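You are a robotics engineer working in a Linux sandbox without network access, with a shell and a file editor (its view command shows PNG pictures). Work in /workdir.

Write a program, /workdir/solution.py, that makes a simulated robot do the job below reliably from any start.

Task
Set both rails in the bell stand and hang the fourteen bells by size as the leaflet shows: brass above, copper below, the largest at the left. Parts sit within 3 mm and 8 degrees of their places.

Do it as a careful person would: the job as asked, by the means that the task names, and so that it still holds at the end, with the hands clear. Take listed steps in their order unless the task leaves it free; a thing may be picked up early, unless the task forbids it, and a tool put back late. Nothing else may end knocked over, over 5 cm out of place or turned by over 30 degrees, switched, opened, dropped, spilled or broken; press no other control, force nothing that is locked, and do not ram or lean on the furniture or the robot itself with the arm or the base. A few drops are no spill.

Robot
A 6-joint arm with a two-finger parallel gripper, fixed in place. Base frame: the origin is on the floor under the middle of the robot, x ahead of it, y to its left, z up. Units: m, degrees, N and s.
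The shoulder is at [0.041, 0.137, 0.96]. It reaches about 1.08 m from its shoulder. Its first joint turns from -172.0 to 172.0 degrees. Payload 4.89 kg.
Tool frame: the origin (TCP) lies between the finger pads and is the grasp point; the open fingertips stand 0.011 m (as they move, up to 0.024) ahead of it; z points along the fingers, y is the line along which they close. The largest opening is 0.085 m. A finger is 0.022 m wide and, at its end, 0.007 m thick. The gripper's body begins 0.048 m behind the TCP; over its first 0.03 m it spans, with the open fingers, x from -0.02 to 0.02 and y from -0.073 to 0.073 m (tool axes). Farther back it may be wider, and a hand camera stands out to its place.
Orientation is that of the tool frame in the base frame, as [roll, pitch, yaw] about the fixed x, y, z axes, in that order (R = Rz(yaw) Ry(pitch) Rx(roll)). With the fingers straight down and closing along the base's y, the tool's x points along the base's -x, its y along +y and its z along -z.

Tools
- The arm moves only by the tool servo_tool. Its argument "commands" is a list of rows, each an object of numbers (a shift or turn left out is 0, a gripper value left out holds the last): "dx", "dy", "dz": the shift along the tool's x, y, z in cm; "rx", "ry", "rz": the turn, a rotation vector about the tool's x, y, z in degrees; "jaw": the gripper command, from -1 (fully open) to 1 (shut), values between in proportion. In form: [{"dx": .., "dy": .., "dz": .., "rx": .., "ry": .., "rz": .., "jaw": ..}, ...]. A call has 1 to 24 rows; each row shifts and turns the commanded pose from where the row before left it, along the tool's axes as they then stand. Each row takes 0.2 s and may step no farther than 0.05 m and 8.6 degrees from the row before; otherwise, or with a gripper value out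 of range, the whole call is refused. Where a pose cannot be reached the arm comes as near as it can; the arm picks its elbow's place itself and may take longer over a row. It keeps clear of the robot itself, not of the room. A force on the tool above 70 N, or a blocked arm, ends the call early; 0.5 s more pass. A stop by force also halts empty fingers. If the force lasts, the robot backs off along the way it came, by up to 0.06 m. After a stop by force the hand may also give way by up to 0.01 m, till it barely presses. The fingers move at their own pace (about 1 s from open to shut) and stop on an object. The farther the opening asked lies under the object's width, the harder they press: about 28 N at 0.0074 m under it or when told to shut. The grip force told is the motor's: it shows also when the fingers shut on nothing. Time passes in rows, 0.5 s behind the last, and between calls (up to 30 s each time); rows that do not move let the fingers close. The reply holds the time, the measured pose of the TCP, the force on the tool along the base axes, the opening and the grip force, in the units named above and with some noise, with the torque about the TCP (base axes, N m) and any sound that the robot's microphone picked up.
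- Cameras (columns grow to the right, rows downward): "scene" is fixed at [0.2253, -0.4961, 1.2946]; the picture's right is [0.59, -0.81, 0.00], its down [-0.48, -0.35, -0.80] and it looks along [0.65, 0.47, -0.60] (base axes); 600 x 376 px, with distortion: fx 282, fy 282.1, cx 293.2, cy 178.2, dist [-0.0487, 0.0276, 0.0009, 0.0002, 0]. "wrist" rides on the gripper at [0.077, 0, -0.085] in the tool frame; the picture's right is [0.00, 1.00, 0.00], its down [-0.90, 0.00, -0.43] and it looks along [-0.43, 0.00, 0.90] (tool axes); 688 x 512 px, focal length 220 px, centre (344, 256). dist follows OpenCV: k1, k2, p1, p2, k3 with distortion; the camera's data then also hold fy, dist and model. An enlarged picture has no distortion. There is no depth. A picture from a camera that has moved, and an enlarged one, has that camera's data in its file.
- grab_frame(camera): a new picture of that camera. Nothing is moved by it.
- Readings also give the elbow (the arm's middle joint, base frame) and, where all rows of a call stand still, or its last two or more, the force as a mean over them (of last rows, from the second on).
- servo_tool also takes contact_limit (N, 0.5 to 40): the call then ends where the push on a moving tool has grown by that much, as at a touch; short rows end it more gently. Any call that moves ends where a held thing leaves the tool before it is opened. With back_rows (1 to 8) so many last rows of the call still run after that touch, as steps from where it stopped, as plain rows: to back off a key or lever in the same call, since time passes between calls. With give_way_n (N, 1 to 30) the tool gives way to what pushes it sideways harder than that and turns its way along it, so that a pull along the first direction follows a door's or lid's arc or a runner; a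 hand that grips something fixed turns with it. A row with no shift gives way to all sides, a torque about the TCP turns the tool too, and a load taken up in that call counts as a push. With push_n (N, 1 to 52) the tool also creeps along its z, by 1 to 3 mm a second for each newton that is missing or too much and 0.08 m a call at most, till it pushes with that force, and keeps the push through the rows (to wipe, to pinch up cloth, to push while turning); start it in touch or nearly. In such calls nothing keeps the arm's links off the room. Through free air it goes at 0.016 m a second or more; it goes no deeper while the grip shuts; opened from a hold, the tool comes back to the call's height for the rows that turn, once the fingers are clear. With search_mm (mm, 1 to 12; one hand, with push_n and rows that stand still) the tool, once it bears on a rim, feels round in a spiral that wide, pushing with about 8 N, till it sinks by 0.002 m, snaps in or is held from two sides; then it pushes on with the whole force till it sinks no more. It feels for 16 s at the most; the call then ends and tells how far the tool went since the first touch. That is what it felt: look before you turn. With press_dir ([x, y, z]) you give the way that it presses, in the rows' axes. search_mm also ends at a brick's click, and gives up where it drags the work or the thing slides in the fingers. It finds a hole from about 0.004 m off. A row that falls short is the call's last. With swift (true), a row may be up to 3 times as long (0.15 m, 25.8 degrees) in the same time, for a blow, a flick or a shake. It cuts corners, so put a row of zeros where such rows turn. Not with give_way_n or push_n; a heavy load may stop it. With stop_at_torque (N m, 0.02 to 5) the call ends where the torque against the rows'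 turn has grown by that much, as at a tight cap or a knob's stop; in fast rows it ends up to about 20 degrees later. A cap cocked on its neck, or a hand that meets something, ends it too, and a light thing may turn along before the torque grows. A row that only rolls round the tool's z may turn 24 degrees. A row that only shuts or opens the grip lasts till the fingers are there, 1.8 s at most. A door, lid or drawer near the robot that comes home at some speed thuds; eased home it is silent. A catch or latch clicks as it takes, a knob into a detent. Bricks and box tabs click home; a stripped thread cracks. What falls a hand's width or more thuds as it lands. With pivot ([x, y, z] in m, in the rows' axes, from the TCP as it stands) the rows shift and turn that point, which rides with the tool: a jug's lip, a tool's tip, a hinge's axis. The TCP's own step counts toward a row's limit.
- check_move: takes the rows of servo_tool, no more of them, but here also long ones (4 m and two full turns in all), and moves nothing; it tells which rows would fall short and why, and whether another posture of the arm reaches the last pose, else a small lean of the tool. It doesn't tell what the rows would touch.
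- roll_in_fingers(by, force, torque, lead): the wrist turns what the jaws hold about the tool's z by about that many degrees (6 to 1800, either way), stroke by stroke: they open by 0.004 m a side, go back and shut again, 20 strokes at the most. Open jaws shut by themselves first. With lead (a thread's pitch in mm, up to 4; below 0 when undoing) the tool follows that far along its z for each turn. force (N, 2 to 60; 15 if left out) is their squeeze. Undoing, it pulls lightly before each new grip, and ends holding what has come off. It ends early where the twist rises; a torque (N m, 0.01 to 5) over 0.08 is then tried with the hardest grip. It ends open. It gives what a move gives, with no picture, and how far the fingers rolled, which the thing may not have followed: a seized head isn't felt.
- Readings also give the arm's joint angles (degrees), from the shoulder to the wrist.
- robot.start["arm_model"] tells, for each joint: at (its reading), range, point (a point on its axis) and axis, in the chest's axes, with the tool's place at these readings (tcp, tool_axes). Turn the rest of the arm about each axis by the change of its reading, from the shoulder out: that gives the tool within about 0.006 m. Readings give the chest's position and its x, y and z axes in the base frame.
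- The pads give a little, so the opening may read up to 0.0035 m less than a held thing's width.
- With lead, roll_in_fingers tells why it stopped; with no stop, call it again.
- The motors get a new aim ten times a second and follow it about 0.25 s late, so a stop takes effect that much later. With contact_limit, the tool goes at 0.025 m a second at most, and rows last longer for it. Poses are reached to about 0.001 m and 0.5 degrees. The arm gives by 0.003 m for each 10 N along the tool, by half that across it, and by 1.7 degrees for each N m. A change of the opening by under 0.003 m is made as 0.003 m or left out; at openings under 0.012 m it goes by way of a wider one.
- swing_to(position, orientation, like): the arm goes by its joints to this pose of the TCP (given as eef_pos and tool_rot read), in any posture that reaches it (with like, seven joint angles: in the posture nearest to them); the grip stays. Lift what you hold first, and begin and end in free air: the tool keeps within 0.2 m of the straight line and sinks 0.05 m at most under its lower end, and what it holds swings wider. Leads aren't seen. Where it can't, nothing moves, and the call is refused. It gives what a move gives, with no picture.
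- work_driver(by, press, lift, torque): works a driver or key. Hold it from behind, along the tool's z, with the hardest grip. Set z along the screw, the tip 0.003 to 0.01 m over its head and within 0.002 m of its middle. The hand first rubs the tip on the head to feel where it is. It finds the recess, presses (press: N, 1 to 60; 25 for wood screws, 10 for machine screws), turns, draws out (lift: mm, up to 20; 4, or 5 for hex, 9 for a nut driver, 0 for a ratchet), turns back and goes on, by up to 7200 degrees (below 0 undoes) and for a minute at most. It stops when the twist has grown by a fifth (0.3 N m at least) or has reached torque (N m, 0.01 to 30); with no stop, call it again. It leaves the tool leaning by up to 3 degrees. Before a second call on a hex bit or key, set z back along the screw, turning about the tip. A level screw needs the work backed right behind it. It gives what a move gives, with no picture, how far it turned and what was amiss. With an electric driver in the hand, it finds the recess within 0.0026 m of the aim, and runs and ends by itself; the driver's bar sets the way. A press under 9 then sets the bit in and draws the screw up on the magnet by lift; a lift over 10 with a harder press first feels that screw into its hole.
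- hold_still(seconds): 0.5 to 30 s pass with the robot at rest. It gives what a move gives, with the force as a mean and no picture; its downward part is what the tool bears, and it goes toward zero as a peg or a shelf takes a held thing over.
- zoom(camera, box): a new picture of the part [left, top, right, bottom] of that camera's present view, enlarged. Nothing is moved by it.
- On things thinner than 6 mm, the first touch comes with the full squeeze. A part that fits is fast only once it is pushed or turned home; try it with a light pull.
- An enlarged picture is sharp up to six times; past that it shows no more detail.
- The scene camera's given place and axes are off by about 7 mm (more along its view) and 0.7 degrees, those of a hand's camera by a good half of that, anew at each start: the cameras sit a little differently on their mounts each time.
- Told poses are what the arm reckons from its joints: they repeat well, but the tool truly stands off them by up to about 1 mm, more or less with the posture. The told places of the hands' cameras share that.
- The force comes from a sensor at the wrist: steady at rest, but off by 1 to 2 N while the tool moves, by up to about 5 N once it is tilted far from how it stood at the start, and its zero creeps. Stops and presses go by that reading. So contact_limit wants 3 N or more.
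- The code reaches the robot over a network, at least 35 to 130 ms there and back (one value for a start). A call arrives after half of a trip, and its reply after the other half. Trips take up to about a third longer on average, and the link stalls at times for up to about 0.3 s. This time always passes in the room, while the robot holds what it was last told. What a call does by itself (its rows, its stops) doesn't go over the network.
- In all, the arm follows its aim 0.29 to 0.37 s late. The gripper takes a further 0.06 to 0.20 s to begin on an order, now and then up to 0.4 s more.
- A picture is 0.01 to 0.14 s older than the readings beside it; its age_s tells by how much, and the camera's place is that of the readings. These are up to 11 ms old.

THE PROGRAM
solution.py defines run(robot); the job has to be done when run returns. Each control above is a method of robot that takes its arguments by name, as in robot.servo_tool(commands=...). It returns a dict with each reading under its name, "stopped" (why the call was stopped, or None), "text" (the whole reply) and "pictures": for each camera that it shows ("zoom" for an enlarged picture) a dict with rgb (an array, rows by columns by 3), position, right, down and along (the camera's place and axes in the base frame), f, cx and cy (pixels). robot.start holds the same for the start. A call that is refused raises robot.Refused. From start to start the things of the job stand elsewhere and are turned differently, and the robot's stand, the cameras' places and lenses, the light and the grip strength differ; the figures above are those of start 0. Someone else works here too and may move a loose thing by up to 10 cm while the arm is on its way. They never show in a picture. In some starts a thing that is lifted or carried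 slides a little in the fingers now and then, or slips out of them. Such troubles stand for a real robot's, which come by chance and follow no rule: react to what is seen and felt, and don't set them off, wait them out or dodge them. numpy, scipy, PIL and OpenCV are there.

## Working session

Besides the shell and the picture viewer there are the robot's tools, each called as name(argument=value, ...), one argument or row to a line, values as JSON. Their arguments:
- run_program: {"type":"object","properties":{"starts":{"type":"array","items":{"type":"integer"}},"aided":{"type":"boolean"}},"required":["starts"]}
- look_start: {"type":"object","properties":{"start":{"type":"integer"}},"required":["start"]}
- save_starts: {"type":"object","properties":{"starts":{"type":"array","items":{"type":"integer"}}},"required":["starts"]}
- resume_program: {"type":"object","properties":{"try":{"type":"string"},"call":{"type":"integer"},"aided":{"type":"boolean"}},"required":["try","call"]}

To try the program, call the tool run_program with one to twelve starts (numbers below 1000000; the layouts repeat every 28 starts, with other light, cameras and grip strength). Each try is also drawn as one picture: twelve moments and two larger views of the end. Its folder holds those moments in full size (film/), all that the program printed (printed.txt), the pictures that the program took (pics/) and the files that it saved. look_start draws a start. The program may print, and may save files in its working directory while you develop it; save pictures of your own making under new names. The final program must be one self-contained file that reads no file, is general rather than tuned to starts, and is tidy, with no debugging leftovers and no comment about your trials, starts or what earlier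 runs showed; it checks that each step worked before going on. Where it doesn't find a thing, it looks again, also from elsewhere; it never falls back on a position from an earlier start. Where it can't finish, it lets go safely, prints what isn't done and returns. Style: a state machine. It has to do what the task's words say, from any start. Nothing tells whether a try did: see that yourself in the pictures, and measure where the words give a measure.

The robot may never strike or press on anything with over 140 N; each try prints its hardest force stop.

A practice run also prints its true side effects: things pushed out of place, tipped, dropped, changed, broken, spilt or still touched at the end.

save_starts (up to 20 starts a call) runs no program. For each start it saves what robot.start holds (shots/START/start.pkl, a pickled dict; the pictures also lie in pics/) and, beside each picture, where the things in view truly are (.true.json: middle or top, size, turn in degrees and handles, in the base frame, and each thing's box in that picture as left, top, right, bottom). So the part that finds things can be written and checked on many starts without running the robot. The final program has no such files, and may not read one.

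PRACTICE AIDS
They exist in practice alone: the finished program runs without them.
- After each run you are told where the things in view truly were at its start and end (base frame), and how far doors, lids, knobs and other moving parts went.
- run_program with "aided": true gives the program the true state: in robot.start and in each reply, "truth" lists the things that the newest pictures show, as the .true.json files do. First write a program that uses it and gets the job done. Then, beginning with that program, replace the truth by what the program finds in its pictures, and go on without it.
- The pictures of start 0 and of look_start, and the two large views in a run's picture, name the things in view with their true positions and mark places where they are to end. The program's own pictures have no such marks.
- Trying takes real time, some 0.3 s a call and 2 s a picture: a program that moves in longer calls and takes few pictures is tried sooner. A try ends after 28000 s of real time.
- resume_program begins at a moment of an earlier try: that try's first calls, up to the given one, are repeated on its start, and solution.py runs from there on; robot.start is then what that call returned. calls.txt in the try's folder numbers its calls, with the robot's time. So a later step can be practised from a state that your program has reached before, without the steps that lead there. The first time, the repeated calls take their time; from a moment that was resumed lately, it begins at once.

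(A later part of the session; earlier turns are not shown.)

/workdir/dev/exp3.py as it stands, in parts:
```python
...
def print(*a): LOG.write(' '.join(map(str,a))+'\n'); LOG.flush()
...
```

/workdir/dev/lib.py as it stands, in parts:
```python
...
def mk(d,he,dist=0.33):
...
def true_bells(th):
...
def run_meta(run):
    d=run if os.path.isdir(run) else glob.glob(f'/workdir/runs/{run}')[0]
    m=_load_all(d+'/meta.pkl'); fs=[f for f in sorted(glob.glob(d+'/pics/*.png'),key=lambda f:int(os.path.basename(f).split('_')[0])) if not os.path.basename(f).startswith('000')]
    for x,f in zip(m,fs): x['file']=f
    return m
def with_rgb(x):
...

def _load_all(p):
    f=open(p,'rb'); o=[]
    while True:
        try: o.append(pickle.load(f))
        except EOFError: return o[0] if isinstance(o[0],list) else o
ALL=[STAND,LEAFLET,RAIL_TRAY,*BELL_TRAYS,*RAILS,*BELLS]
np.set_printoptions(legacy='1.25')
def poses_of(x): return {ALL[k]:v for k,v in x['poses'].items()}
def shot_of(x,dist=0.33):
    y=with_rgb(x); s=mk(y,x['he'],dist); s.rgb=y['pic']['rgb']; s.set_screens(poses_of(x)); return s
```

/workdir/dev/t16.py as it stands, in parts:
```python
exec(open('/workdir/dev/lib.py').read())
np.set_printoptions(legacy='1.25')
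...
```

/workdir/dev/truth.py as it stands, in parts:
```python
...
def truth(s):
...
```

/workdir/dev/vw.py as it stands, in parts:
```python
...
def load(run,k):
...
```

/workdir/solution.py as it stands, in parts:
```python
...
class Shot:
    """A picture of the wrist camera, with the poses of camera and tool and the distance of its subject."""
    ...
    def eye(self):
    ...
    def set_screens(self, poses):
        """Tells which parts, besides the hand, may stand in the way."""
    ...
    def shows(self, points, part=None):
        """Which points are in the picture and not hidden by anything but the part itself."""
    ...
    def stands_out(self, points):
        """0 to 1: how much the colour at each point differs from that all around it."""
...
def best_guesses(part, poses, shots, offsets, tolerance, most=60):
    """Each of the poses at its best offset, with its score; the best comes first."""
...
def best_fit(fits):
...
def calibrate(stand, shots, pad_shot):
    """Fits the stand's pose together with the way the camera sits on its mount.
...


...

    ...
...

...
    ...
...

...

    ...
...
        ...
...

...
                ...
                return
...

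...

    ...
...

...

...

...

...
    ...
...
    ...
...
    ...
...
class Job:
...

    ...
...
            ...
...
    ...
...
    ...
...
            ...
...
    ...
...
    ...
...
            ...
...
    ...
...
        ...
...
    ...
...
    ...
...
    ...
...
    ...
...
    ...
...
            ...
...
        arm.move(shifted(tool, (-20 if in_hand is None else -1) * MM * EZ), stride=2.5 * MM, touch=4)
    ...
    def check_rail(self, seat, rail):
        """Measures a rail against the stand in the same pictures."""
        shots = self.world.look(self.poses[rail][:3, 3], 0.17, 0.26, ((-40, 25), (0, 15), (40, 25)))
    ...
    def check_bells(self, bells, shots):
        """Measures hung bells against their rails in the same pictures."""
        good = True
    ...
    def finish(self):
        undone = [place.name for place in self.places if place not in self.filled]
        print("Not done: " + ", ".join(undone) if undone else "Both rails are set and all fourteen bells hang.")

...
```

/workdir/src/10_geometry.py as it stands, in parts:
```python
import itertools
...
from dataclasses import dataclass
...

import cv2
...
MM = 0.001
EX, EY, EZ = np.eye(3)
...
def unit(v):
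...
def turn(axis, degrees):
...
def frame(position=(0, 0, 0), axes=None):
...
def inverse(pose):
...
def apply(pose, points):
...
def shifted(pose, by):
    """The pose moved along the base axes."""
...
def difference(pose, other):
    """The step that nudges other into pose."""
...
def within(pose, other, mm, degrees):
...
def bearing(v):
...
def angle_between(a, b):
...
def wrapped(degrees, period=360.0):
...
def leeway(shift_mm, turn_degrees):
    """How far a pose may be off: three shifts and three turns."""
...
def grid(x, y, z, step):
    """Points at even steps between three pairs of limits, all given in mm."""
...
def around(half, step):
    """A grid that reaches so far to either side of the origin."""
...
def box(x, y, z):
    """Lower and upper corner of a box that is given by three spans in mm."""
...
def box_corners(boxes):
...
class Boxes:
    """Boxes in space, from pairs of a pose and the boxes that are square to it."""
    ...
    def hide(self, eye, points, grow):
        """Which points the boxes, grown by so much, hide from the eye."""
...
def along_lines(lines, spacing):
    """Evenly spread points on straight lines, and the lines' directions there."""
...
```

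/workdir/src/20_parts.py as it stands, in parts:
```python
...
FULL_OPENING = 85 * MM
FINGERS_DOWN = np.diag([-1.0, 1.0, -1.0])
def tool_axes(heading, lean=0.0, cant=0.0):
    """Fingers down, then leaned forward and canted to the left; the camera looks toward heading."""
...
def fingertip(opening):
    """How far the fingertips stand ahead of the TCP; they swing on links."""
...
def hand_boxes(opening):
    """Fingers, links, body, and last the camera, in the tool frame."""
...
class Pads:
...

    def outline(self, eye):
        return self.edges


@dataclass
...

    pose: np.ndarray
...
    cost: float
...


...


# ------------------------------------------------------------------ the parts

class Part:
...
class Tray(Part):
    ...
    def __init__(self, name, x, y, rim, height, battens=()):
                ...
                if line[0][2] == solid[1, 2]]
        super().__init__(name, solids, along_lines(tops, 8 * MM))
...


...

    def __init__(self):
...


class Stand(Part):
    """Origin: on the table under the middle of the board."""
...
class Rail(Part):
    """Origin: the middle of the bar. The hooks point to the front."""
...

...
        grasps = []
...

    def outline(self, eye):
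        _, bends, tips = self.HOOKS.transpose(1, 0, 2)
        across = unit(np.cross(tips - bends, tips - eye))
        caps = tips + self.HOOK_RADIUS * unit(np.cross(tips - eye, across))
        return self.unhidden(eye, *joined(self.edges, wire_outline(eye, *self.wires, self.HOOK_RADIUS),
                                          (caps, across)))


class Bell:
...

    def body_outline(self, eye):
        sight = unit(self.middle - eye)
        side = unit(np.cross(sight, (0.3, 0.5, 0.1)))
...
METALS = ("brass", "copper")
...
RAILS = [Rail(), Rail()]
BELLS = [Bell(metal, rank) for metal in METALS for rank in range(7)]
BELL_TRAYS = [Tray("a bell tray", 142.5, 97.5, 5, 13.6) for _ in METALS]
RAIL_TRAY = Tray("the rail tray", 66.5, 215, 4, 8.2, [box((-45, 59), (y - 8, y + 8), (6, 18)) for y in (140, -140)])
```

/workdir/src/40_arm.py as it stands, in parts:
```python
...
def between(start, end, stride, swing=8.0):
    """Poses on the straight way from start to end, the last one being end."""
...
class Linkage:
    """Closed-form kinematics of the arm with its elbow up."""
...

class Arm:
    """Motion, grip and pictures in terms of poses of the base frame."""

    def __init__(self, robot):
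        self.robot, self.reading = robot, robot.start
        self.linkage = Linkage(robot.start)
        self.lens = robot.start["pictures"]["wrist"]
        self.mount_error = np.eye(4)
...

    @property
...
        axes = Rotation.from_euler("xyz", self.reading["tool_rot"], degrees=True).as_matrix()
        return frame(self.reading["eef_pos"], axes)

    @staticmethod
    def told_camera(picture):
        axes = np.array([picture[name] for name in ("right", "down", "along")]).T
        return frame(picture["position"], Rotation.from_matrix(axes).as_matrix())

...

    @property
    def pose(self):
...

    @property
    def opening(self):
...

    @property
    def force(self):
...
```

```bash
cd /workdir; python - <<'EOF'
p='/workdir/src/20_parts.py'; s=open(p).read()
s=s.replace('''# ------------------------------------------------------------------ the parts
''','''@dataclass
class Grasp:
    """A tool pose in a part's frame, the part's width there, and the opening to come with."""

    pose: np.ndarray
    width: float
    opening: float
    cost: float
    final: bool = False     # whether the part can go to its place in this grasp


def grasp_at(point, axes, depth, width, slack, cost, final=False):
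    """A grasp whose fingertips reach so many mm past the point."""
    pose = frame(point, axes) @ frame((depth * MM - fingertip(width)) * EZ)
    return Grasp(pose, width, min(width + slack * MM, FULL_OPENING), cost, final)


# ------------------------------------------------------------------ the parts
''')
s=s.replace('''class Stand(Part):''','''class Leaflet(Part):
    """Origin: the middle of the sheet's lower edge. It leans back."""

    def __init__(self):
        half, back, top, steps = 212, 148, 267, 8
        corners = np.array([(0, half, 1), (back, half, top), (back, -half, top), (0, -half, 1)]) * MM
        solids = [box((back * i / steps - 2, back), (-half, half), (top * i / steps, top * (i + 1) / steps))
                  for i in range(steps)]
        super().__init__("the leaflet", solids, along_lines(np.stack([corners, np.roll(corners, 1, 0)], 1), 8 * MM))


class Stand(Part):''')
s=s.replace('''        super().__init__(name, solids, along_lines(tops, 8 * MM))
''','''        super().__init__(name, solids, along_lines(tops, 8 * MM))
        self.spots = around(((x - 35) // 25 * 25, (y - 35) // 25 * 25, 0), 25) + self.FELT * MM * EZ
''')
s=s.replace('''
    def outline(self, eye):
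        _, bends''','''
    @cached_property
    def grasps(self):
        """Across the bar between two hooks, or across two hooks, which lets the hand lean toward the stand."""
        grasps = []
        for y, flip in itertools.product(np.array([0.5, -0.5]) * self.PITCH, (0, 180)):
            for roll, lean, depth in itertools.product((0, 90, 180, 270), (0, 20, -20), (7, 2)):
                width = 2 * self.BAR[1, 2 if roll % 180 else 0]
                grasps.append(grasp_at(y * EY, turn(EY, roll) @ tool_axes(90 + flip, lean), depth, width, 16,
                                       abs(lean) / 20 + (7 - depth) / 5, final=roll == 0))
            for lean, depth in itertools.product(range(-180, 180, 10), (13, 9, 5)):
                grasps.append(grasp_at((-27 * MM, y, -2 * MM), tool_axes(flip, lean), depth,
                                       self.PITCH + 2 * self.HOOK_RADIUS, 14,
                                       3 + abs(lean - 20) / 40 + (13 - depth) / 2, final=depth > 5 and abs(lean) < 60))
        return grasps

    def outline(self, eye):
        _, bends''')
s=s.replace('''
    def body_outline''','''
    @cached_property
    def grasps(self):
        """By the ring's rims, which leaves its hole free; flat on the ring; or round the body."""
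        grasps, across = [], 2 * (self.RING + self.WIRE)
        for flip, lean in itertools.product((0, 180), range(-110, 111, 11)):
            above = 5 * MM * min((lean / 70) ** 2, 1) * EZ
            for cant, (depth, slack) in itertools.product((0, 15, -15, 30, -30), ((10, 13), (7, 13), (5, 9), (3, 7))):
                cost = abs(lean - 22) / 30 + abs(cant) / 15 + ((10 - depth) / 3.5) ** 2
                grasps.append(grasp_at(above, tool_axes(flip, lean, cant), depth, across, slack, cost, final=True))
            for depth in (7, 3):
                grasps.append(grasp_at(above, tool_axes(flip + 90, lean), depth, 2 * self.WIRE, 13,
                                       2 + abs(lean) / 60 + (7 - depth) / 3))
        for heading, lean in itertools.product(range(0, 360, 15), range(-150, 151, 15)):
            axes = tool_axes(heading, lean)
            askew = abs(wrapped(heading, 90)) if self.metal == "copper" else 0
            for depth in (9, 3):
                grasps.append(grasp_at(self.middle, axes, depth, np.ptp(self.body @ axes[:, 1]), 8,
                                       4 + abs(lean) / 60 + askew / 5 + (9 - depth) / 4))
        return grasps

    def body_outline''')
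s=s.replace("STAND = Stand()\n","STAND, LEAFLET = Stand(), Leaflet()\n")
open(p,'w').write(s)
p='/workdir/src/10_geometry.py'; s=open(p).read()
s=s.replace("from dataclasses import dataclass\n","from collections import Counter\nfrom dataclasses import dataclass\nfrom enum import Enum, auto\nfrom functools import cached_property, lru_cache\n")
open(p,'w').write(s)
EOF
cat > src/35_finding.py <<'EOF'


# ------------------------------------------------------------------ finding things

SURE, LIKELY = 0.44, 0.34       # supports from which a fit is believed, or is worth a closer look
LEVEL = leeway((8, 8, 1), (0.2, 0.2, 5))
FREE = leeway(8, 25)


def polish(part, pose, shots, freedom):
    """Aligns a part, and tries the nearby poses that look much the same."""
    best = align(part, pose, shots, freedom)
    for _ in range(3):
        other = best_fit(align(part, best.pose @ change, shots, freedom, (3, 2, 1.5), prior=pose)
                         for change in part.look_alikes)
        best, gain = best_fit([best, other]), other.support - best.support
        if gain < 0.015:
            break
    return best


def find_on_table(part, middle, half, shots):
    """The best fit of a part that stands roughly square to the robot, within half (mm) of the middle."""
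    cells = around((*((np.array(half) - 1) // 60 * 60), 0), 120)
    poses = [frame(middle + cell, turn(EZ, yaw)) for cell in cells for yaw in range(-20, 21, 2)]
    fits = []
    for _, rough in best_guesses(part, poses, shots, around((60, 60, 0), 6), 7, 150)[:3]:
        poses = [rough @ frame(axes=turn(EZ, yaw)) for yaw in np.arange(-3, 3.1, 0.75)]
        _, pose = best_guesses(part, poses, shots, around((14, 14, 0), 2), 3, 150)[0]
        fits.append(align(part, pose, shots, LEVEL))
    return best_fit(fits)


def find_rails(middle, shots, yaws, slopes, rolls, height):
    """Fits for the rails that lie across the middle pose's x axis, the best first."""
    rail, guesses, fits = Rail(), [], []
    for x in np.arange(-150, 151, 20) * MM:
        poses = [middle @ frame(x * EX, turn(EZ, yaw) @ turn(EX, slope)) for yaw in yaws for slope in slopes]
        offsets = grid((-9, 9), (0, 0), (7, height), 3) @ middle[:3, :3].T
        for _, bar in best_guesses(rail.bare, poses, shots, offsets, 3)[:2]:
            poses = [bar @ frame(axes=turn(EY, roll)) for roll in rolls]
            guesses.append(best_guesses(rail, poses, shots, around((6, 120, 6), 3) @ bar[:3, :3].T, 2.5, 100)[0])
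    for _, pose in sorted(guesses, key=lambda guess: -guess[0])[:10]:
        if not any(same_bar(pose, fit.pose) for fit in fits):
            fit = polish(rail, pose, shots, FREE)
            if fit.support > SURE and not any(same_bar(fit.pose, other.pose) for other in fits):
                fits.append(fit)
    return sorted(fits, key=lambda fit: -fit.support)


def same_bar(pose, other):
    x, _, z = apply(inverse(other), pose[:3, 3])
    return np.hypot(x, z) < 13 * MM and abs(pose[:3, 1] @ other[:3, 1]) > 0.995


def blobs(shots, middle, half):
    """Places on the table round the middle where something stands out in all pictures, the plainest first."""
    step = 4
    points = middle + grid((-half, half), (-half, half), (8, 56), step)
    votes, voters = np.zeros(len(points)), np.zeros(len(points))
    for shot in shots:
        seen = np.concatenate([shot.shows(some) for some in np.array_split(points, 100)])
        votes += seen * np.log(shot.stands_out(points) + 0.02)
        voters += seen
    side = 2 * half // step + 1
    solid = np.where(voters > 1, np.exp(2 * votes / np.maximum(voters, 1)), 0).reshape(side, side, -1)
    solid = ndimage.gaussian_filter(solid, 7 / step, mode="constant").ravel()
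    points, places = points[np.argsort(-solid)[:(solid > 0.12).sum()]], []
    while len(points):
        places.append(points[0])
        points = points[np.hypot(*(points - points[0]).T[:2]) > 18 * MM]
    return places


def attitudes(bell, fallen):
    """Ways in which a bell may stand, or lie when it has fallen."""
    if not fallen:
        return [turn(EZ, yaw) for yaw in range(0, 180, 45 if bell.metal == "brass" else 20)]
    return [turn(EZ, heading) @ turn(EY, tilt) @ turn(EZ, roll)
            for tilt, step in ((0, 200), (25, 60), (50, 30), (77, 24), (102, 18), (130, 30))
            for heading in range(0, 360, step) for roll in range(0, 180, 45)]


def bells_at(spot, bells, shots, fallen):
    """Fits for those of the bells that might be at the spot."""
    guesses, fits = [], {}
    for bell in bells:
        poses = [frame(spot - axes @ bell.middle, axes) for axes in attitudes(bell, fallen)]
        best = best_guesses(bell, poses, shots, around(12, 3), 2.5)[:6 if fallen else 1]
        guesses += [(score, pose, bell) for score, pose in best]
    least = max(0.42, 0.8 * max(score for score, _, _ in guesses))
    for score, pose, bell in guesses:
        if score > least:
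            fit = align(bell, pose, shots, FREE if fallen else leeway(8, (1, 1, 30)), (5, 4, 3, 1.5))
            fits[bell] = best_fit([fit, fits.get(bell, fit)])
    return fits
EOF
python - <<'EOF'
p='/workdir/src/40_arm.py'; s=open(p).read()
a=s.index('class Arm:')
s=s[:a]+'''class Arm:
    """Motion, grip and pictures in terms of poses of the base frame."""

    def __init__(self, robot):
        self.robot, self.reading = robot, robot.start
        self.linkage = Linkage(robot.start)
        self.lens = robot.start["pictures"]["wrist"]
        self.mount_error = np.eye(4)
        self.pairs = []
        self.learn_mount(self.told_camera(self.lens))

    @property
    def told_tool(self):
        axes = Rotation.from_euler("xyz", self.reading["tool_rot"], degrees=True).as_matrix()
        return frame(self.reading["eef_pos"], axes)

    @staticmethod
    def told_camera(picture):
        axes = np.array([picture[name] for name in ("right", "down", "along")]).T
        return frame(picture["position"], Rotation.from_matrix(axes).as_matrix())

    def learn_mount(self, camera):
        """Splits the way from the told tool to the told camera into the mount and a bias of the readings."""
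        self.pairs.append((self.told_tool, camera))
        tools, cameras = np.array(self.pairs).swapaxes(0, 1)
        rows = [np.c_[tool[:3, :3], np.eye(3)] for tool in tools] + [0.3 * np.eye(6)[3:]]
        ways = np.r_[(cameras - tools)[:, :3, 3].ravel(), 0, 0, 0]
        shift, self.bias = np.linalg.lstsq(np.concatenate(rows), ways, rcond=None)[0].reshape(2, 3)
        turns = Rotation.from_matrix(tools[:, :3, :3].swapaxes(1, 2) @ cameras[:, :3, :3])
        self.mount = frame(shift, turns.mean().as_matrix())

    @property
    def pose(self):
        return shifted(self.told_tool, self.bias)

    @property
    def opening(self):
        return float(np.clip(self.reading["gripper_width"], 0, FULL_OPENING + 1 * MM))

    @property
    def force(self):
        return np.array(self.reading.get("mean force", self.reading["force"]))

    @property
    def holding(self):
        return self.opening > 1.2 * MM and self.reading["grip_force"] > 8

    def move(self, *poses, stride=35 * MM, opening=None, touch=None, rest=1):
        """Goes through the poses, resting so many rows at each. False if it was stopped.

        With touch it goes only until it feels so many newtons.
        """
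        rows, last = [], self.pose
        for goal in poses:
            for pose in between(last, goal, stride):
                step = difference(inverse(last) @ pose, np.eye(4))
                values = np.r_[100 * step[:3], np.degrees(step[3:])].tolist()
                rows.append(dict(zip(("dx", "dy", "dz", "rx", "ry", "rz"), values)))
                last = pose
            rows += [{"dx": 0.0} for _ in range(rest)]
        if opening is not None:
            rows[0]["jaw"] = self.jaw(opening)
        limit = {"contact_limit": touch} if touch else {}
        for first in range(0, len(rows), 24):
            self.reading = self.robot.servo_tool(commands=rows[first:first + 24], **limit)
            if self.reading["stopped"]:
                return False
        return True

    def trim(self, pose, touch=None):
        """Takes out what a longer move fell short by."""
        return within(pose, self.pose, 0.6, 0.7) or self.move(pose, stride=5 * MM, touch=touch)

    @staticmethod
    def jaw(opening):
        return float(np.clip(1 - 2 * opening / FULL_OPENING, -1, 1))

    def grip(self, opening):
        self.reading = self.robot.servo_tool(commands=[{"jaw": self.jaw(opening)}, {"dx": 0.0}, {"dx": 0.0}])

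    def feel(self):
        """The force on the tool at rest."""
        self.reading = self.robot.hold_still(seconds=0.5)
        return self.force

    def viewpoint(self, target, distance, heading, lean, below=12.0):
        """The tool pose that has the target so many degrees off the camera's axis, away from the fingers."""
        axes = tool_axes(heading, lean)
        sight = axes @ self.mount[:3, :3] @ turn(EX, below) @ EZ
        return frame(target - distance * sight - axes @ self.mount[:3, 3], axes)

    def shoot(self, target, radius):
        """A wrist picture, enlarged on a ball of that radius round the target."""
        local = apply(inverse(self.pose @ self.mount @ self.mount_error), target)
        size = np.array(self.lens["rgb"].shape[1::-1])
        depth = max(local[2], 0.03)
        scale = self.lens["f"] / depth
        half = size / 2 * np.clip(2 * scale * radius / size[1], 1 / 5, 1)
        middle = np.clip([self.lens["cx"], self.lens["cy"]] + scale * local[:2], half, size - half)
        if 2 * half[0] > 0.9 * size[0]:
            picture = self.robot.grab_frame(camera="wrist")["pictures"]["wrist"]
        else:
            window = [int(round(v)) for v in np.r_[middle - half, middle + half]]
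            picture = self.robot.zoom(camera="wrist", box=window)["pictures"]["zoom"]
        told = self.told_camera(picture)
        self.learn_mount(told)
        return Shot(picture, told @ self.mount_error, told @ inverse(self.mount), self.opening, depth)
'''
open(p,'w').write(s)
EOF
cat > src/50_planning.py <<'EOF'


# ------------------------------------------------------------------ planning

AMPLE = 30 * MM     # gaps are not measured beyond this


class Hand:
    """The room that the hand takes at some opening, with what it holds."""

    def __init__(self, opening, part=None, in_hand=None):
        boxes = hand_boxes(opening)
        groups, points = [(np.eye(4), boxes)], [box_corners(boxes)]
        if part:
            groups.append((in_hand, np.array([[part.skin.min(0), part.skin.max(0)]])))
            points.append(apply(in_hand, part.skin[::3]))
        self.boxes, self.points = Boxes(*groups), np.concatenate(points)
        self.low, self.high = self.points.min(0) - AMPLE, self.points.max(0) + AMPLE

    def gap(self, points):
        """The least gap to points that are given in the tool frame."""
        for axis in range(3):
            points = points[(points[:, axis] > self.low[axis]) & (points[:, axis] < self.high[axis])]
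        return self.boxes.gap(points).min(initial=AMPLE)


empty_hand = lru_cache(maxsize=500)(Hand)


class Room:
    """The free space between the table and the parts at their poses."""

    LINK_RADIUS = 58 * MM

    def __init__(self, linkage, poses):
        self.linkage, self.table = linkage, poses[STAND][2, 3]
        top = box((-330, 800), (-900, 900), (-700, 0))
        self.boxes = Boxes((poses[STAND], top[None]), *[(pose, part.solids) for part, pose in poses.items()])
        self.points = np.concatenate([apply(pose, part.skin) for part, pose in poses.items()])

    def gap(self, tool, hand):
        """The least gap round hand and arm; below zero also where the arm does not reach."""
        joints = self.linkage.joints(tool)
        if joints is None:
            return -1.0
        links = along_lines(np.stack([joints[:4], joints[1:5]], 1), 30 * MM)[0]
        return min(hand.gap(apply(inverse(tool), self.points)), self.boxes.gap(apply(tool, hand.points)).min(),
                   self.boxes.gap(links).min() - self.LINK_RADIUS)

    def free(self, way, hand, margin, stride=12 * MM):
        return all(self.gap(pose, hand) > margin
                   for start, end in zip(way, way[1:]) for pose in between(start, end, stride, 5))

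    def way_up(self, tool, hand, height):
        """Poses that lead from the tool's up to a height: straight, or after backing out from under something."""
        margin = min(self.gap(tool, hand) - 1.5 * MM, 6 * MM)
        for back, way in itertools.product((0, 0.03, 0.06, 0.1, 0.15), (-tool[:3, 2], -EX)):
            out = shifted(tool, back * way)
            top = shifted(out, max(height - out[2, 3], 0) * EZ)
            if self.gap(top, hand) > margin and self.free([tool, out, top], hand, margin):
                return [tool, out, top]
        return None

    def route(self, start, goal, hand):
        """A low, free way between two poses, without the first; None if there is none."""
        margin = min(12 * MM, self.gap(start, hand) - 1.5 * MM, self.gap(goal, hand) - 1.5 * MM)
        if (margin > 8 * MM or within(start, goal, 60, 20)) and self.free([start, goal], hand, margin):
            return [goal]
        lowest = max(start[2, 3], goal[2, 3])
        for height in lowest + np.array([0, 0.02, 0.04, 0.07, 0.1, 0.14, 0.19, 0.25]):
            up, down = self.way_up(start, hand, height), self.way_up(goal, hand, height)
            for detour in self.detours(up[-1], down[-1]) if up and down else ():
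                if self.free([up[-1], *detour, down[-1]], hand, 10 * MM, 20 * MM):
                    way = up + detour + down[::-1]
                    return [pose for last, pose in zip(way, way[1:]) if not within(pose, last, 0.1, 0.1)]
        return None

    def detours(self, start, end):
        """Ways between two poses: straight, nearer to the robot, and with the wrist turning the long way."""
        middle = frame((start[:3, 3] + end[:3, 3]) / 2, tool_axes(bearing(start[:3, 3] + end[:3, 3]), 20))
        yield []
        yield [middle]
        for back in (0, 0.04, 0.09, 0.15):
            x = min(start[0, 3], end[0, 3]) - back
            first, second, third = (shifted(pose, (x - pose[0, 3]) * EX) for pose in (start, middle, end))
            yield [first, third]
            yield [first, second, third]


class Seat:
    """The place of a rail, in the two posts for one metal."""

    def __init__(self, metal):
        self.metal = metal
        self.name = f"the rail for the {metal} bells"

    def pose(self, poses):
        return poses[STAND] @ STAND.seat(self.metal)

    def way_in(self, poses):
        """The poses that lead the part from free air to its place."""
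        return [shifted(self.pose(poses), lift * MM * EZ) for lift in (Stand.SLOT_DEPTH + 12, 0)]

    def occupant(self, poses):
        """The rail that sits here, if any."""
        return next((rail for rail in RAILS if rail in poses and self.holds(poses[rail], poses)), None)

    def holds(self, pose, poses):
        ends = Rail.BAR * EY
        off = apply(pose, ends) - apply(self.pose(poses), ends)
        return np.linalg.norm(off, axis=1).max() < 3 * MM and within(pose, self.pose(poses), 2.5, 6)


class Hook:
    """The place of a bell, on a hook of its rail."""

    CENTRED = np.array([0.5, 0, -0.5]) * MM     # the ring's middle from the hook's bend, clear of the wire
    HUNG = np.array([0.5, 0, -5.6]) * MM        # and resting on it

    def __init__(self, bell):
        self.bell, self.name, self.seat = bell, bell.name, SEATS[bell.metal]

    def way_in(self, poses):
        rail = poses[self.seat.occupant(poses)]
        axes = turn(EZ, bearing(rail[:3, 0]))
        _, bend, tip = apply(rail, Rail.HOOKS[self.bell.rank])
        return [frame(point + axes @ offset, axes) for point, offset in (
            (tip, np.array([-40, 0, 2]) * MM), (tip, -5 * MM * EX), (tip, -1 * MM * EZ),
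            (bend, self.CENTRED), (bend, self.HUNG))]

    def pose(self, poses):
        return self.way_in(poses)[-1]

    def holds(self, pose, poses):
        return within(facing(pose, self.pose(poses)), self.pose(poses), 1.8, 5)


def facing(pose, other):
    """A bell's pose or the same turned half round, whichever is more like the other pose."""
    return pose if pose[:3, 0] @ other[:3, 0] > 0 else pose @ HALF_TURN


HALF_TURN = frame(axes=turn(EZ, 180))
SEATS = {metal: Seat(metal) for metal in reversed(METALS)}
HOOKS = {bell: Hook(bell) for bell in BELLS}


class Planner:
    """Chooses how to take a part, and where to bring it."""

    def __init__(self, linkage, poses, part, place):
        self.poses, self.part, self.place = poses, part, place
        self.room = Room(linkage, {other: pose for other, pose in poses.items() if other is not part})

    def way_to_place(self, in_hand, opening):
        """The tool poses that bring the part to its place; None if the hand doesn't get there."""
        for twin in (np.eye(4), HALF_TURN) if isinstance(self.part, Bell) else (np.eye(4),):
            way = [pose @ twin @ inverse(in_hand) for pose in self.place.way_in(self.poses)]
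            if all(self.room.gap(pose, empty_hand(opening)) > 1.5 * MM for pose in way[::-1]):
                return way
        return None

    @cached_property
    def spots(self):
        """Points to set the part down on, the roomiest first."""
        if isinstance(self.part, Rail):
            return apply(self.poses[RAIL_TRAY], np.array([(x, 0, 18) for x in (15, 40, -10, -25)]) * MM)
        spots = np.concatenate([apply(pose, tray.spots) for tray, pose in self.poses.items()
                                if isinstance(tray, Tray)])
        raised = self.room.points[self.room.points[:, 2] > self.room.table + 8 * MM]
        roomy = np.array([np.hypot(*(raised - spot).T[:2]).min() for spot in spots])
        far = np.maximum(np.hypot(*(spots - self.room.linkage.base).T[:2]) - 0.76, 0)
        spots, chosen = spots[np.argsort(far / 2 - roomy)[:(roomy > 0.8 * self.part.size + 5 * MM).sum()]], []
        while len(spots) and len(chosen) < 4:
            chosen.append(spots[0])
            spots = spots[np.linalg.norm(spots - spots[0], axis=1) > 0.09]
        return chosen

    def rests(self, lay):
        """Attitudes to set the part down in, with their costs: the nearer to its final one the better."""
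        if isinstance(self.part, Rail):
            return [(cost, self.poses[RAIL_TRAY][:3, :3] @ turn(EY, roll))
                    for cost, roll in ((10, 0), (20, 90), (30, 180))]
        return [(cost, turn(EZ, yaw) @ axes) for cost, axes in ((10, np.eye(3)), (25, lay))
                for yaw in sorted(range(-150, 181, 30), key=abs)]

    def rest(self, in_hand, opening, lay):
        """The cost and the tool pose of the best way to set the part down; lay is how it lay before."""
        for cost, axes in self.rests(lay):
            height = -(self.part.skin @ axes[2]).min()
            for spot in self.spots if (axes @ in_hand[2, :3])[2] < -0.35 else ():
                tool = frame(spot + height * EZ - axes @ self.part.middle * (1, 1, 0), axes) @ inverse(in_hand)
                if (self.room.gap(tool, empty_hand(opening)) > 1 * MM
                        and self.room.gap(shifted(tool, 20 * MM * EZ), Hand(opening, self.part, in_hand)) > 6 * MM):
                    return cost, tool
        return np.inf, None

    def grasps(self, failed):
        """The grasps that can be made, the best first. Tool poses like the failed ones count as worse."""
        pose, options = self.poses[self.part], []
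        for grasp in sorted(self.part.grasps, key=lambda grasp: grasp.cost):
            while options and options[0][0] <= grasp.cost:
                yield options.pop(0)[1]
            tool, hand, in_hand = pose @ grasp.pose, empty_hand(grasp.opening), inverse(grasp.pose)
            gap = self.room.gap(tool, hand) if tool[2, 2] < -0.2 else 0
            if gap < 1 * MM or not self.fits_round(grasp):
                continue
            cost = grasp.cost + max(4 - gap / MM, 0) / 2 + 8 * sum(within(tool, other, 8, 25) for other in failed)
            if not (grasp.final and self.way_to_place(in_hand, grasp.width + 8 * MM)):
                cost += self.rest(in_hand, grasp.opening, pose[:3, :3])[0]
            if cost < np.inf:
                options = sorted(options + [(cost, grasp)], key=lambda option: option[0])
        yield from (grasp for _, grasp in options)

    def fits_round(self, grasp):
        """Whether the hand, open and shut, meets the part only where it is meant to."""
        skin = apply(inverse(grasp.pose), self.part.skin)
        return (empty_hand(grasp.opening).gap(skin) > 1.5 * MM
                and empty_hand(grasp.width + 2.5 * MM).gap(skin) > 1 * MM)
EOF
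cat > src/60_job.py <<'EOF'


# ------------------------------------------------------------------ knowing where things are

TABLE_HEIGHT = 0.74     # roughly; the pictures of the stand give it exactly


class Stuck(Exception):
    """A step cannot be carried out."""


class Workplace:
    """Keeps the poses of the things on the table, looks for them, and moves the arm between them."""

    WIDE = ((-48, 22), (0, -3), (48, 22))       # headings and leans of three looks
    PAIR = ((-35, 30), (35, 30))

    def __init__(self, arm):
        self.arm = arm
        self.poses = {}
        self.last_seen = {}

    def forget(self, part):
        if part in self.poses:
            self.last_seen[part] = apply(self.poses.pop(part), part.middle)

    def room(self, without=None):
        return Room(self.arm.linkage, {part: pose for part, pose in self.poses.items() if part is not without})

    def on_table(self, x, y):
        """A point of the table top, given from the stand."""
        return apply(self.poses[STAND], (x, y, 0))

    def go(self, goal, hand=None):
        """Travels round everything known. False if there is no way, or if the arm was stopped."""
        way = self.room().route(self.arm.pose, goal, hand or Hand(self.arm.opening))
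        return way is not None and self.arm.move(*way)

    def shoot(self, target, radius):
        shot = self.arm.shoot(target, radius)
        shot.set_screens(dict(self.poses))
        return shot

    def look(self, target, radius, distance, views, subject=None):
        """Pictures of a target from the views, or from the nearest ones that the arm and a clear sight allow."""
        room, hand, shots = self.room(), Hand(self.arm.opening), []
        screens = self.room(subject).boxes
        changes = sorted(itertools.product((0, 15, -15, 30, -30), (0, 12, 24, 36, 48, -12), (1, 1.25, 1.5)),
                         key=lambda change: abs(change[0]) + abs(change[1]) + 70 * change[2])
        if (self.arm.pose[:3, 3] - target) @ turn(EZ, bearing(target))[:, 1] < 0:
            views = views[::-1]
        for heading, lean in views:
            for swing, tilt, stretch in changes:
                tool = self.arm.viewpoint(target, distance * stretch, heading + swing + bearing(target) / 2, lean + tilt)
                hidden = screens.hide((tool @ self.arm.mount)[:3, 3], target[None], 2 * MM)[0]
                if not (hidden and subject) and room.gap(tool, hand) > 14 * MM and self.go(tool):
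                    shots.append(self.shoot(target, radius))
                    break
        if not shots:
            raise Stuck("there is no place to look from")
        return shots

    def find_stand(self):
        """Finds the stand from above the table, and calibrates the wrist camera on it."""
        arm = self.arm
        arm.move(shifted(arm.pose, max(TABLE_HEIGHT + 0.36 - arm.pose[2, 3], 0) * EZ), opening=FULL_OPENING)
        for x, y in ((0.55, 0), (0.62, 0.15), (0.62, -0.15), (0.45, 0)):
            arm.move(frame((x, y, TABLE_HEIGHT + 0.41), tool_axes(0, 22)))
            middle = np.array([x + 0.28, y, TABLE_HEIGHT])
            self.poses = {STAND: find_on_table(STAND, middle, (240, 240), [arm.shoot(middle, 1.0)]).pose}
            shots = self.look(self.on_table(0, 0) + 0.08 * EZ, 0.21, 0.34, ((-55, 20), (0, 30), (0, -5), (55, 20)))
            rough = find_on_table(STAND, self.on_table(0, 0), (60, 60), shots)
            pads = arm.shoot(apply(arm.pose, (0, 0, 0)), 0.045)
            stand, correction = calibrate(rough.pose, shots, pads)
            if align(STAND, stand, shots, LEVEL).support > SURE:
                self.poses[STAND], arm.mount_error = stand, correction
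                return
        raise Stuck("the stand was not found")

    def survey(self):
        """Looks over the table beside the stand and in front of it."""
        for tray, x, y in ((BELL_TRAYS[1], -0.09, -0.36), (BELL_TRAYS[0], -0.09, 0.36), (RAIL_TRAY, -0.19, 0)):
            middle = self.on_table(x, y)
            shots = self.look(middle + 0.03 * EZ, 0.2, 0.33, self.WIDE)
            self.poses[tray] = find_on_table(tray, middle, (60, 60), shots).pose
            if y > 0:
                self.poses[LEAFLET] = find_on_table(LEAFLET, middle + 0.23 * EX, (120, 120), shots).pose
            if tray is RAIL_TRAY:
                self.note_rails(middle, shots, thorough=False)
            else:
                self.note_standing_bells(blobs(shots, middle, 220), shots)

    def note_rails(self, middle, shots, thorough):
        sweeps = [(np.arange(-15, 16), [0], range(-30, 31, 15), 40)]
        if thorough:
            sweeps += [(np.arange(-40, 41, 1.3), (-3, -1.5, 0, 1.5, 3), range(0, 360, 15), 55),
                       (np.arange(-12, 13, 1.5), np.arange(-24, 25, 1.5), range(0, 360, 15), 230)]
        for sweep in sweeps:
            missing = [rail for rail in RAILS if rail not in self.poses]
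            fits = find_rails(frame(middle, self.poses[STAND][:3, :3]), shots, *sweep) if missing else []
            new = [fit.pose for fit in fits
                   if not any(same_bar(fit.pose, self.poses[rail]) for rail in RAILS if rail in self.poses)]
            self.poses.update(zip(missing, new))

    def taken(self, spot, poses):
        """Whether one of the bells at these poses is at the spot."""
        return any(np.linalg.norm((apply(pose, bell.middle) - spot) * (1, 1, 0.5)) < 0.45 * bell.size + 4 * MM
                   for bell, pose in poses if isinstance(bell, Bell))

    def note_standing_bells(self, spots, shots):
        """Gives the missing bells the spots where they stand upright, each size once."""
        missing = [bell for bell in BELLS if bell not in self.poses]
        ground, finds, favourites = self.room().boxes, [], []
        for spot in spots[:45] if missing else ():
            if self.taken(spot, [*self.poses.items(), *favourites]):
                continue
            fits = bells_at(spot, missing, shots, fallen=False)
            for bell, fit in fits.items():
                hover = abs(ground.gap(apply(fit.pose, bell.body)).min())
                fit.support -= 0.04 * max(hover / MM - 1.2, 0)
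            best = max(fits, key=lambda bell: fits[bell].support, default=None)
            if best and fits[best].support > SURE:
                finds.append(fits)
                favourites.append((best, fits[best].pose))
                if sum(bell.metal == best.metal for bell, _ in favourites) == sum(
                        bell.metal == best.metal for bell in missing):
                    break
        table = np.array([[fits[bell].support if bell in fits else 0 for bell in missing] for fits in finds])
        for row, column in zip(*linear_sum_assignment(-table)) if finds else ():
            if table[row, column] > max(SURE, table[row].max() - 0.06):
                self.poses[missing[column]] = finds[row][missing[column]].pose

    def note_fallen_bell(self, bell, spots, shots):
        """Tries the spots for a bell in any attitude, and takes a close look at the likely ones."""
        for first in range(0, min(len(spots), 75), 15):
            fits = []
            for spot in spots[first:first + 15]:
                if not self.taken(spot, self.poses.items()):
                    fits += bells_at(spot, [bell], shots, fallen=True).values()
                    if fits and fits[-1].support > SURE + 0.08:
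                        break
            fit = polish(bell, best_fit(fits).pose, shots, FREE) if fits else None
            if fit and fit.support > SURE - 0.03:
                self.identify(bell, fit.pose)
            if bell in self.poses:
                return

    def identify(self, bell, pose):
        """Looks closely at what seems to be this bell, and notes it as the missing bell that it fits best."""
        middle = apply(pose, 0.7 * bell.middle)
        shots = self.look(middle, 0.065, 0.21, self.WIDE, subject=bell)
        again = bells_at(apply(pose, bell.middle), [bell], shots, fallen=True).values()
        pose = best_fit([align(bell, pose, shots, FREE), *again]).pose
        fits = {other: polish(other, pose, shots, FREE) for other in BELLS
                if other not in self.poses and other.metal == bell.metal and abs(other.rank - bell.rank) < 3}
        best = max(fits, key=lambda other: fits[other].support)
        if fits[best].support > SURE and not self.taken(apply(fits[best].pose, best.middle), self.poses.items()):
            self.poses[best] = fits[best].pose

    def refresh(self, middle, shots):
        """Forgets the loose things round the middle that the pictures no longer show where they were."""
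        for part, pose in list(self.poses.items()):
            if isinstance(part, (Bell, Rail)) and np.linalg.norm((pose[:3, 3] - middle) * (1, 1, 2)) < 0.19:
                fit = align(part, pose, shots, leeway(2, 4), (3, 1.5))
                if fit.support < SURE - 0.04 and pose[2, 3] < middle[2] + 0.08:
                    self.forget(part)
        for shot in shots:
            shot.set_screens(dict(self.poses))

    def search(self, part):
        """Looks for a part round where it was last seen, then all over the table."""
        places = [self.on_table(x, y) for x, y in ((-0.13, 0), (-0.1, 0.36), (-0.1, -0.36), (-0.14, 0.18),
                                                   (-0.14, -0.18), (0.05, 0), (-0.05, 0.52), (-0.05, -0.52))]
        if part in self.last_seen:
            start = np.r_[self.last_seen[part][:2], places[0][2]]
        else:
            start = places[1 + METALS.index(part.metal) if isinstance(part, Bell) else 0] - 0.03 * EX
        for middle in [start] + sorted(places, key=lambda place: np.linalg.norm(place - start)):
            shots = self.look(middle + 0.03 * EZ, 0.2, 0.33, self.WIDE)
            self.refresh(middle, shots)
            if isinstance(part, Rail):
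                self.note_rails(middle, shots, thorough=True)
            else:
                spots = blobs(shots, middle, 200)
                ranks = [rank + np.linalg.norm(spot - start) / (4 * MM) for rank, spot in enumerate(spots)]
                spots = [spots[index] for index in np.argsort(ranks)]
                self.note_standing_bells(spots, shots)
                if part not in self.poses:
                    self.note_fallen_bell(part, spots, shots)
            if part in self.poses:
                return True
        return False

    def confirm(self, part):
        """Takes a last look at a part that is about to be grasped. False if it isn't there any more."""
        pose = self.poses[part]
        shots = [self.shoot(apply(pose, 0.6 * part.middle), 0.045 if isinstance(part, Bell) else 0.14)]
        freedom = leeway((1.5, 1.5, 0.5), (1, 1, 6)) if isinstance(part, Bell) else leeway((1, 0.5, 0.5), 0.5)
        fit = align(part, pose, shots, freedom, (4, 2.5, 1.5, 1))
        if fit.support < LIKELY:
            self.forget(part)
            return False
        self.poses[part] = fit.pose
        return True

    def in_hand(self, part, expected):
        """The pose of the held part in the tool frame; None if the picture doesn't show it."""
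        target = apply(self.arm.pose @ expected, 0.6 * part.middle)
        shot = self.shoot(target, 0.05 if isinstance(part, Bell) else 0.2)
        pose = shot.tool @ expected
        freedom = leeway((1, 1, 4), 5)
        fit = align(part, pose, [shot], freedom, (4, 2.5, 1.5, 1))
        if fit.support < SURE + 0.1:
            turns = [Rotation.from_rotvec(spin / MM, degrees=True).as_matrix()
                     for spin in (around((8, 24, 8), 8) if isinstance(part, Bell) else around((3, 12, 3), 1.5))]
            poses = [frame(pose[:3, 3], shot.tool[:3, :3] @ axes @ expected[:3, :3]) for axes in turns]
            guesses = best_guesses(part, poses, [shot], grid((-3, 3), (-3, 3), (-9, 3), 1.5), 1.2, 120)
            fit = best_fit([fit] + [align(part, guess, [shot], leeway((2, 2, 5), 10), (2.5, 1.5, 1), prior=pose)
                                    for _, guess in guesses[:5]])
        return (inverse(shot.tool) @ fit.pose if fit.support > LIKELY else None), shot


# ------------------------------------------------------------------ the job

class State(Enum):
    SURVEY = auto()     # find the stand, the trays, the rails and the bells
    CHOOSE = auto()     # take the next place that is not filled yet
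    SEARCH = auto()     # look for a part that is not where it was
    PICK = auto()       # grasp the part and lift it
    CARRY = auto()      # bring it before its place
    SEAT = auto()       # lower a rail into its posts
    HANG = auto()       # thread a bell on its hook
    SET_DOWN = auto()   # put the part on a tray, to take it anew
    CHECK = auto()      # measure the part in its place
    REVIEW = auto()     # look over the whole stand
    DONE = auto()


class Job:
    """The state machine. Each state is a method that returns the next state."""

    TRIES = 10      # for each place

    def __init__(self, robot):
        self.arm = Arm(robot)
        self.world = Workplace(self.arm)
        self.places = [*SEATS.values(), *HOOKS.values()]
        self.filled, self.tries, self.failed_grasps = set(), Counter(), []
        self.place = self.part = self.grasp = self.in_hand = self.lay = None

    @property
    def poses(self):
        return self.world.poses

    def planner(self):
        return Planner(self.arm.linkage, self.poses, self.part, self.place)

    def loaded_hand(self):
        return Hand(self.arm.opening, self.part, self.in_hand)

    def run(self):
        state = State.SURVEY
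        while state is not State.DONE:
            try:
                state = getattr(self, state.name.lower())()
            except (Stuck, self.arm.robot.Refused) as trouble:
                print(f"{state.name}: {trouble}")
                state = self.recover(state)
        self.finish()

    def recover(self, state):
        if state in (State.SURVEY, State.REVIEW):
            return State.DONE
        self.tries[self.place] += 1
        if self.arm.holding:
            return State.DONE if state is State.SET_DOWN else State.SET_DOWN
        return State.CHOOSE

    def survey(self):
        self.world.find_stand()
        self.world.survey()
        return State.CHOOSE

    def choose(self):
        waiting = [place for place in self.places if place not in self.filled and self.tries[place] < self.TRIES]
        seats = [place for place in waiting if isinstance(place, Seat)]
        hooks = [place for place in waiting if isinstance(place, Hook) and place.seat in self.filled]
        if seats:
            self.place = seats[0]
            seated = [seat.occupant(self.poses) for seat in SEATS.values() if seat in self.filled]
            self.part = min((rail for rail in RAILS if rail not in seated), key=self.rail_order)
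        elif hooks:
            self.place = min(hooks, key=lambda hook: self.tries[hook] // 5)
            self.part = self.place.bell
        else:
            return State.REVIEW
        self.tries[self.place] += 1
        return State.PICK if self.part in self.poses else State.SEARCH

    def rail_order(self, rail):
        """The rail in work goes first, then one that lies low: the other may have to be taken by its hooks."""
        if rail is self.part or rail not in self.poses:
            return 0
        return apply(self.poses[rail], Rail.HOOK[2])[2] - 0.02 * self.poses[rail][0, 3]

    def search(self):
        if not self.world.search(self.part):
            self.tries[self.place] += self.TRIES // 2
            raise Stuck(f"{self.part.name} was not found")
        if self.place.holds(self.poses[self.part], self.poses):
            return State.CHECK
        return State.PICK

    def lost(self):
        """The part has left the fingers."""
        self.world.last_seen[self.part] = apply(self.arm.pose @ self.in_hand, self.part.middle)
        self.arm.grip(self.grasp.opening)
        return State.CHOOSE

    def pick(self):
        arm, part, planner = self.arm, self.part, self.planner()
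        for grasp in itertools.islice(planner.grasps(self.failed_grasps), 30):
            hand, tool = Hand(grasp.opening), self.poses[part] @ grasp.pose
            before = tool @ frame(-(45 if isinstance(part, Bell) else 35) * MM * EZ)
            if planner.room.free([tool, before], hand, 1 * MM) and self.reach(before, grasp.opening):
                break
        else:
            self.world.forget(part)
            raise Stuck(f"there is no way to grasp {part.name}")
        if not self.world.confirm(part):
            return State.CHOOSE
        pose = self.poses[part]
        tool = pose @ grasp.pose
        self.grasp, self.in_hand, self.lay = grasp, inverse(grasp.pose), pose[:3, :3]
        self.world.forget(part)
        arm.move(tool @ frame(-28 * MM * EZ), tool, stride=5 * MM, touch=6, rest=0)
        if within(arm.pose, tool, 2.5, 3):
            self.in_hand = inverse(arm.pose) @ pose
            arm.grip(0)
        if not arm.holding:
            self.failed_grasps.append(tool)
            arm.grip(grasp.opening)
            arm.move(before, stride=15 * MM)
            return State.CHOOSE
        return self.lift(pose, before)

    def reach(self, goal, opening):
        """Travels to a pose with the fingers set to an opening."""
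        way = self.world.room().route(self.arm.pose, goal, Hand(min(opening, self.arm.opening)))
        if way is None:
            return False
        if opening < self.arm.opening - 2 * MM:
            self.arm.grip(opening)
        if not self.arm.move(*way):
            raise Stuck("the arm met something on its way")
        if opening > self.arm.opening + 2 * MM:
            self.arm.grip(opening)
        return True

    def lift(self, pose, before):
        """Takes the grasped part out of where it was: off a hook, straight up, or back the way the hand came."""
        arm, room, hand = self.arm, self.world.room(), self.loaded_hand()
        tool = arm.pose
        hooks = [hook.way_in(self.poses) for hook in HOOKS.values() if hook.seat in self.filled]
        on_hook = next((way for way in hooks if within(way[-1], pose, 20, 180)), None)
        if on_hook:
            way = [shifted(tool, step[:3, 3] - pose[:3, 3]) for step in on_hook[-2::-1]]
            arm.move(*way, stride=4 * MM, touch=8, rest=0)
        else:
            raised = shifted(tool, 6 * MM * EZ)
            ends = [shifted(tool, 35 * MM * EZ), shifted(before, 12 * MM * EZ)]
            end = max(ends, key=lambda end: min(room.gap(end, hand), 8 * MM))
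            arm.move(raised, end, stride=5 * MM, touch=15, rest=0)
        return State.CARRY if arm.holding else self.lost()

    def carry(self):
        """Goes before the place, and measures there how the part sits in the fingers."""
        as_planned = self.grasp.final and abs(self.arm.opening - self.grasp.width) < 4 * MM
        way = self.way_to_place() if as_planned else None
        arrived = way and self.world.go(way[0], self.loaded_hand())
        if not self.arm.holding:
            return self.lost()
        if not arrived:
            return State.SET_DOWN
        return State.SEAT if isinstance(self.part, Rail) else State.HANG

    def way_to_place(self):
        return self.planner().way_to_place(self.in_hand, self.grasp.width + 8 * MM)

    def measured_way(self):
        """The way to the place for the part as it now sits in the fingers; None if there is none."""
        in_hand, shot = self.world.in_hand(self.part, self.in_hand)
        if in_hand is None:
            return None
        self.in_hand = in_hand
        return self.way_to_place()

    def seat(self):
        arm = self.arm
        for aside in np.array([(0, 0, 0), (0, 2.5, 0), (0, -2.5, 0), (2.5, 0, 0), (-2.5, 0, 0)]) * MM:
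            way = self.measured_way()
            if way is None:
                break
            above, seated = (shifted(pose, aside) for pose in way)
            arm.move(above, stride=10 * MM, rest=3)
            weight = arm.force
            for _ in range(5):
                arm.move(shifted(seated, -1 * MM * EZ), stride=2.5 * MM, touch=5)
                if not arm.holding or arm.pose[2, 3] < seated[2, 3] + 3 * MM:
                    break
                push = (arm.feel() - weight) * (1, 1, 0)
                if np.linalg.norm(push) < 1:
                    break
                give = 0.8 * MM * unit(push)
                arm.move(shifted(arm.pose, give + 1 * MM * EZ))
                seated = shifted(seated, give)
            if not arm.holding:
                break
            if arm.pose[2, 3] < seated[2, 3] + 12 * MM:
                return self.release()
            arm.move(above, stride=5 * MM, touch=20)
        return State.SET_DOWN if arm.holding else self.lost()

    def hang(self):
        arm = self.arm
        for _ in range(3):
            way = self.measured_way()
            if way is None:
                break
            if arm.move(*way[:-1], stride=4 * MM, touch=4, rest=0):
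                again = self.measured_way() or way
                arm.move(again[-2], again[-1], stride=2 * MM, touch=4)
                if arm.holding and within(arm.pose, again[-1], 3, 3):
                    return self.release()
            if not arm.holding:
                break
            passed = [pose for pose in way[:-1] if (arm.pose - pose)[0, 3] > -1 * MM]
            arm.move(*passed[::-1], way[0], stride=4 * MM, touch=10, rest=0)
        return State.SET_DOWN if arm.holding else self.lost()

    def let_go(self):
        """Opens the fingers a little and backs off; the part is then taken to be where it was held."""
        pose = self.arm.pose @ self.in_hand
        self.arm.grip(max(self.arm.opening + 9 * MM, 14 * MM))
        back = self.arm.pose @ frame(-40 * MM * EZ)
        self.arm.move(back, stride=10 * MM)
        self.poses[self.part] = pose

    def release(self):
        self.let_go()
        self.poses[self.part] = self.place.pose(self.poses)
        return State.CHECK

    def set_down(self):
        arm = self.arm
        for _ in range(2):
            in_hand, _ = self.world.in_hand(self.part, self.in_hand)
            self.in_hand = self.in_hand if in_hand is None else in_hand
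            _, tool = self.planner().rest(self.in_hand, self.grasp.opening, self.lay)
            arrived = tool is not None and self.world.go(shifted(tool, 20 * MM * EZ), self.loaded_hand())
            if not arm.holding:
                return self.lost()
            if not arrived:
                raise Stuck(f"there is no place to set {self.part.name} down")
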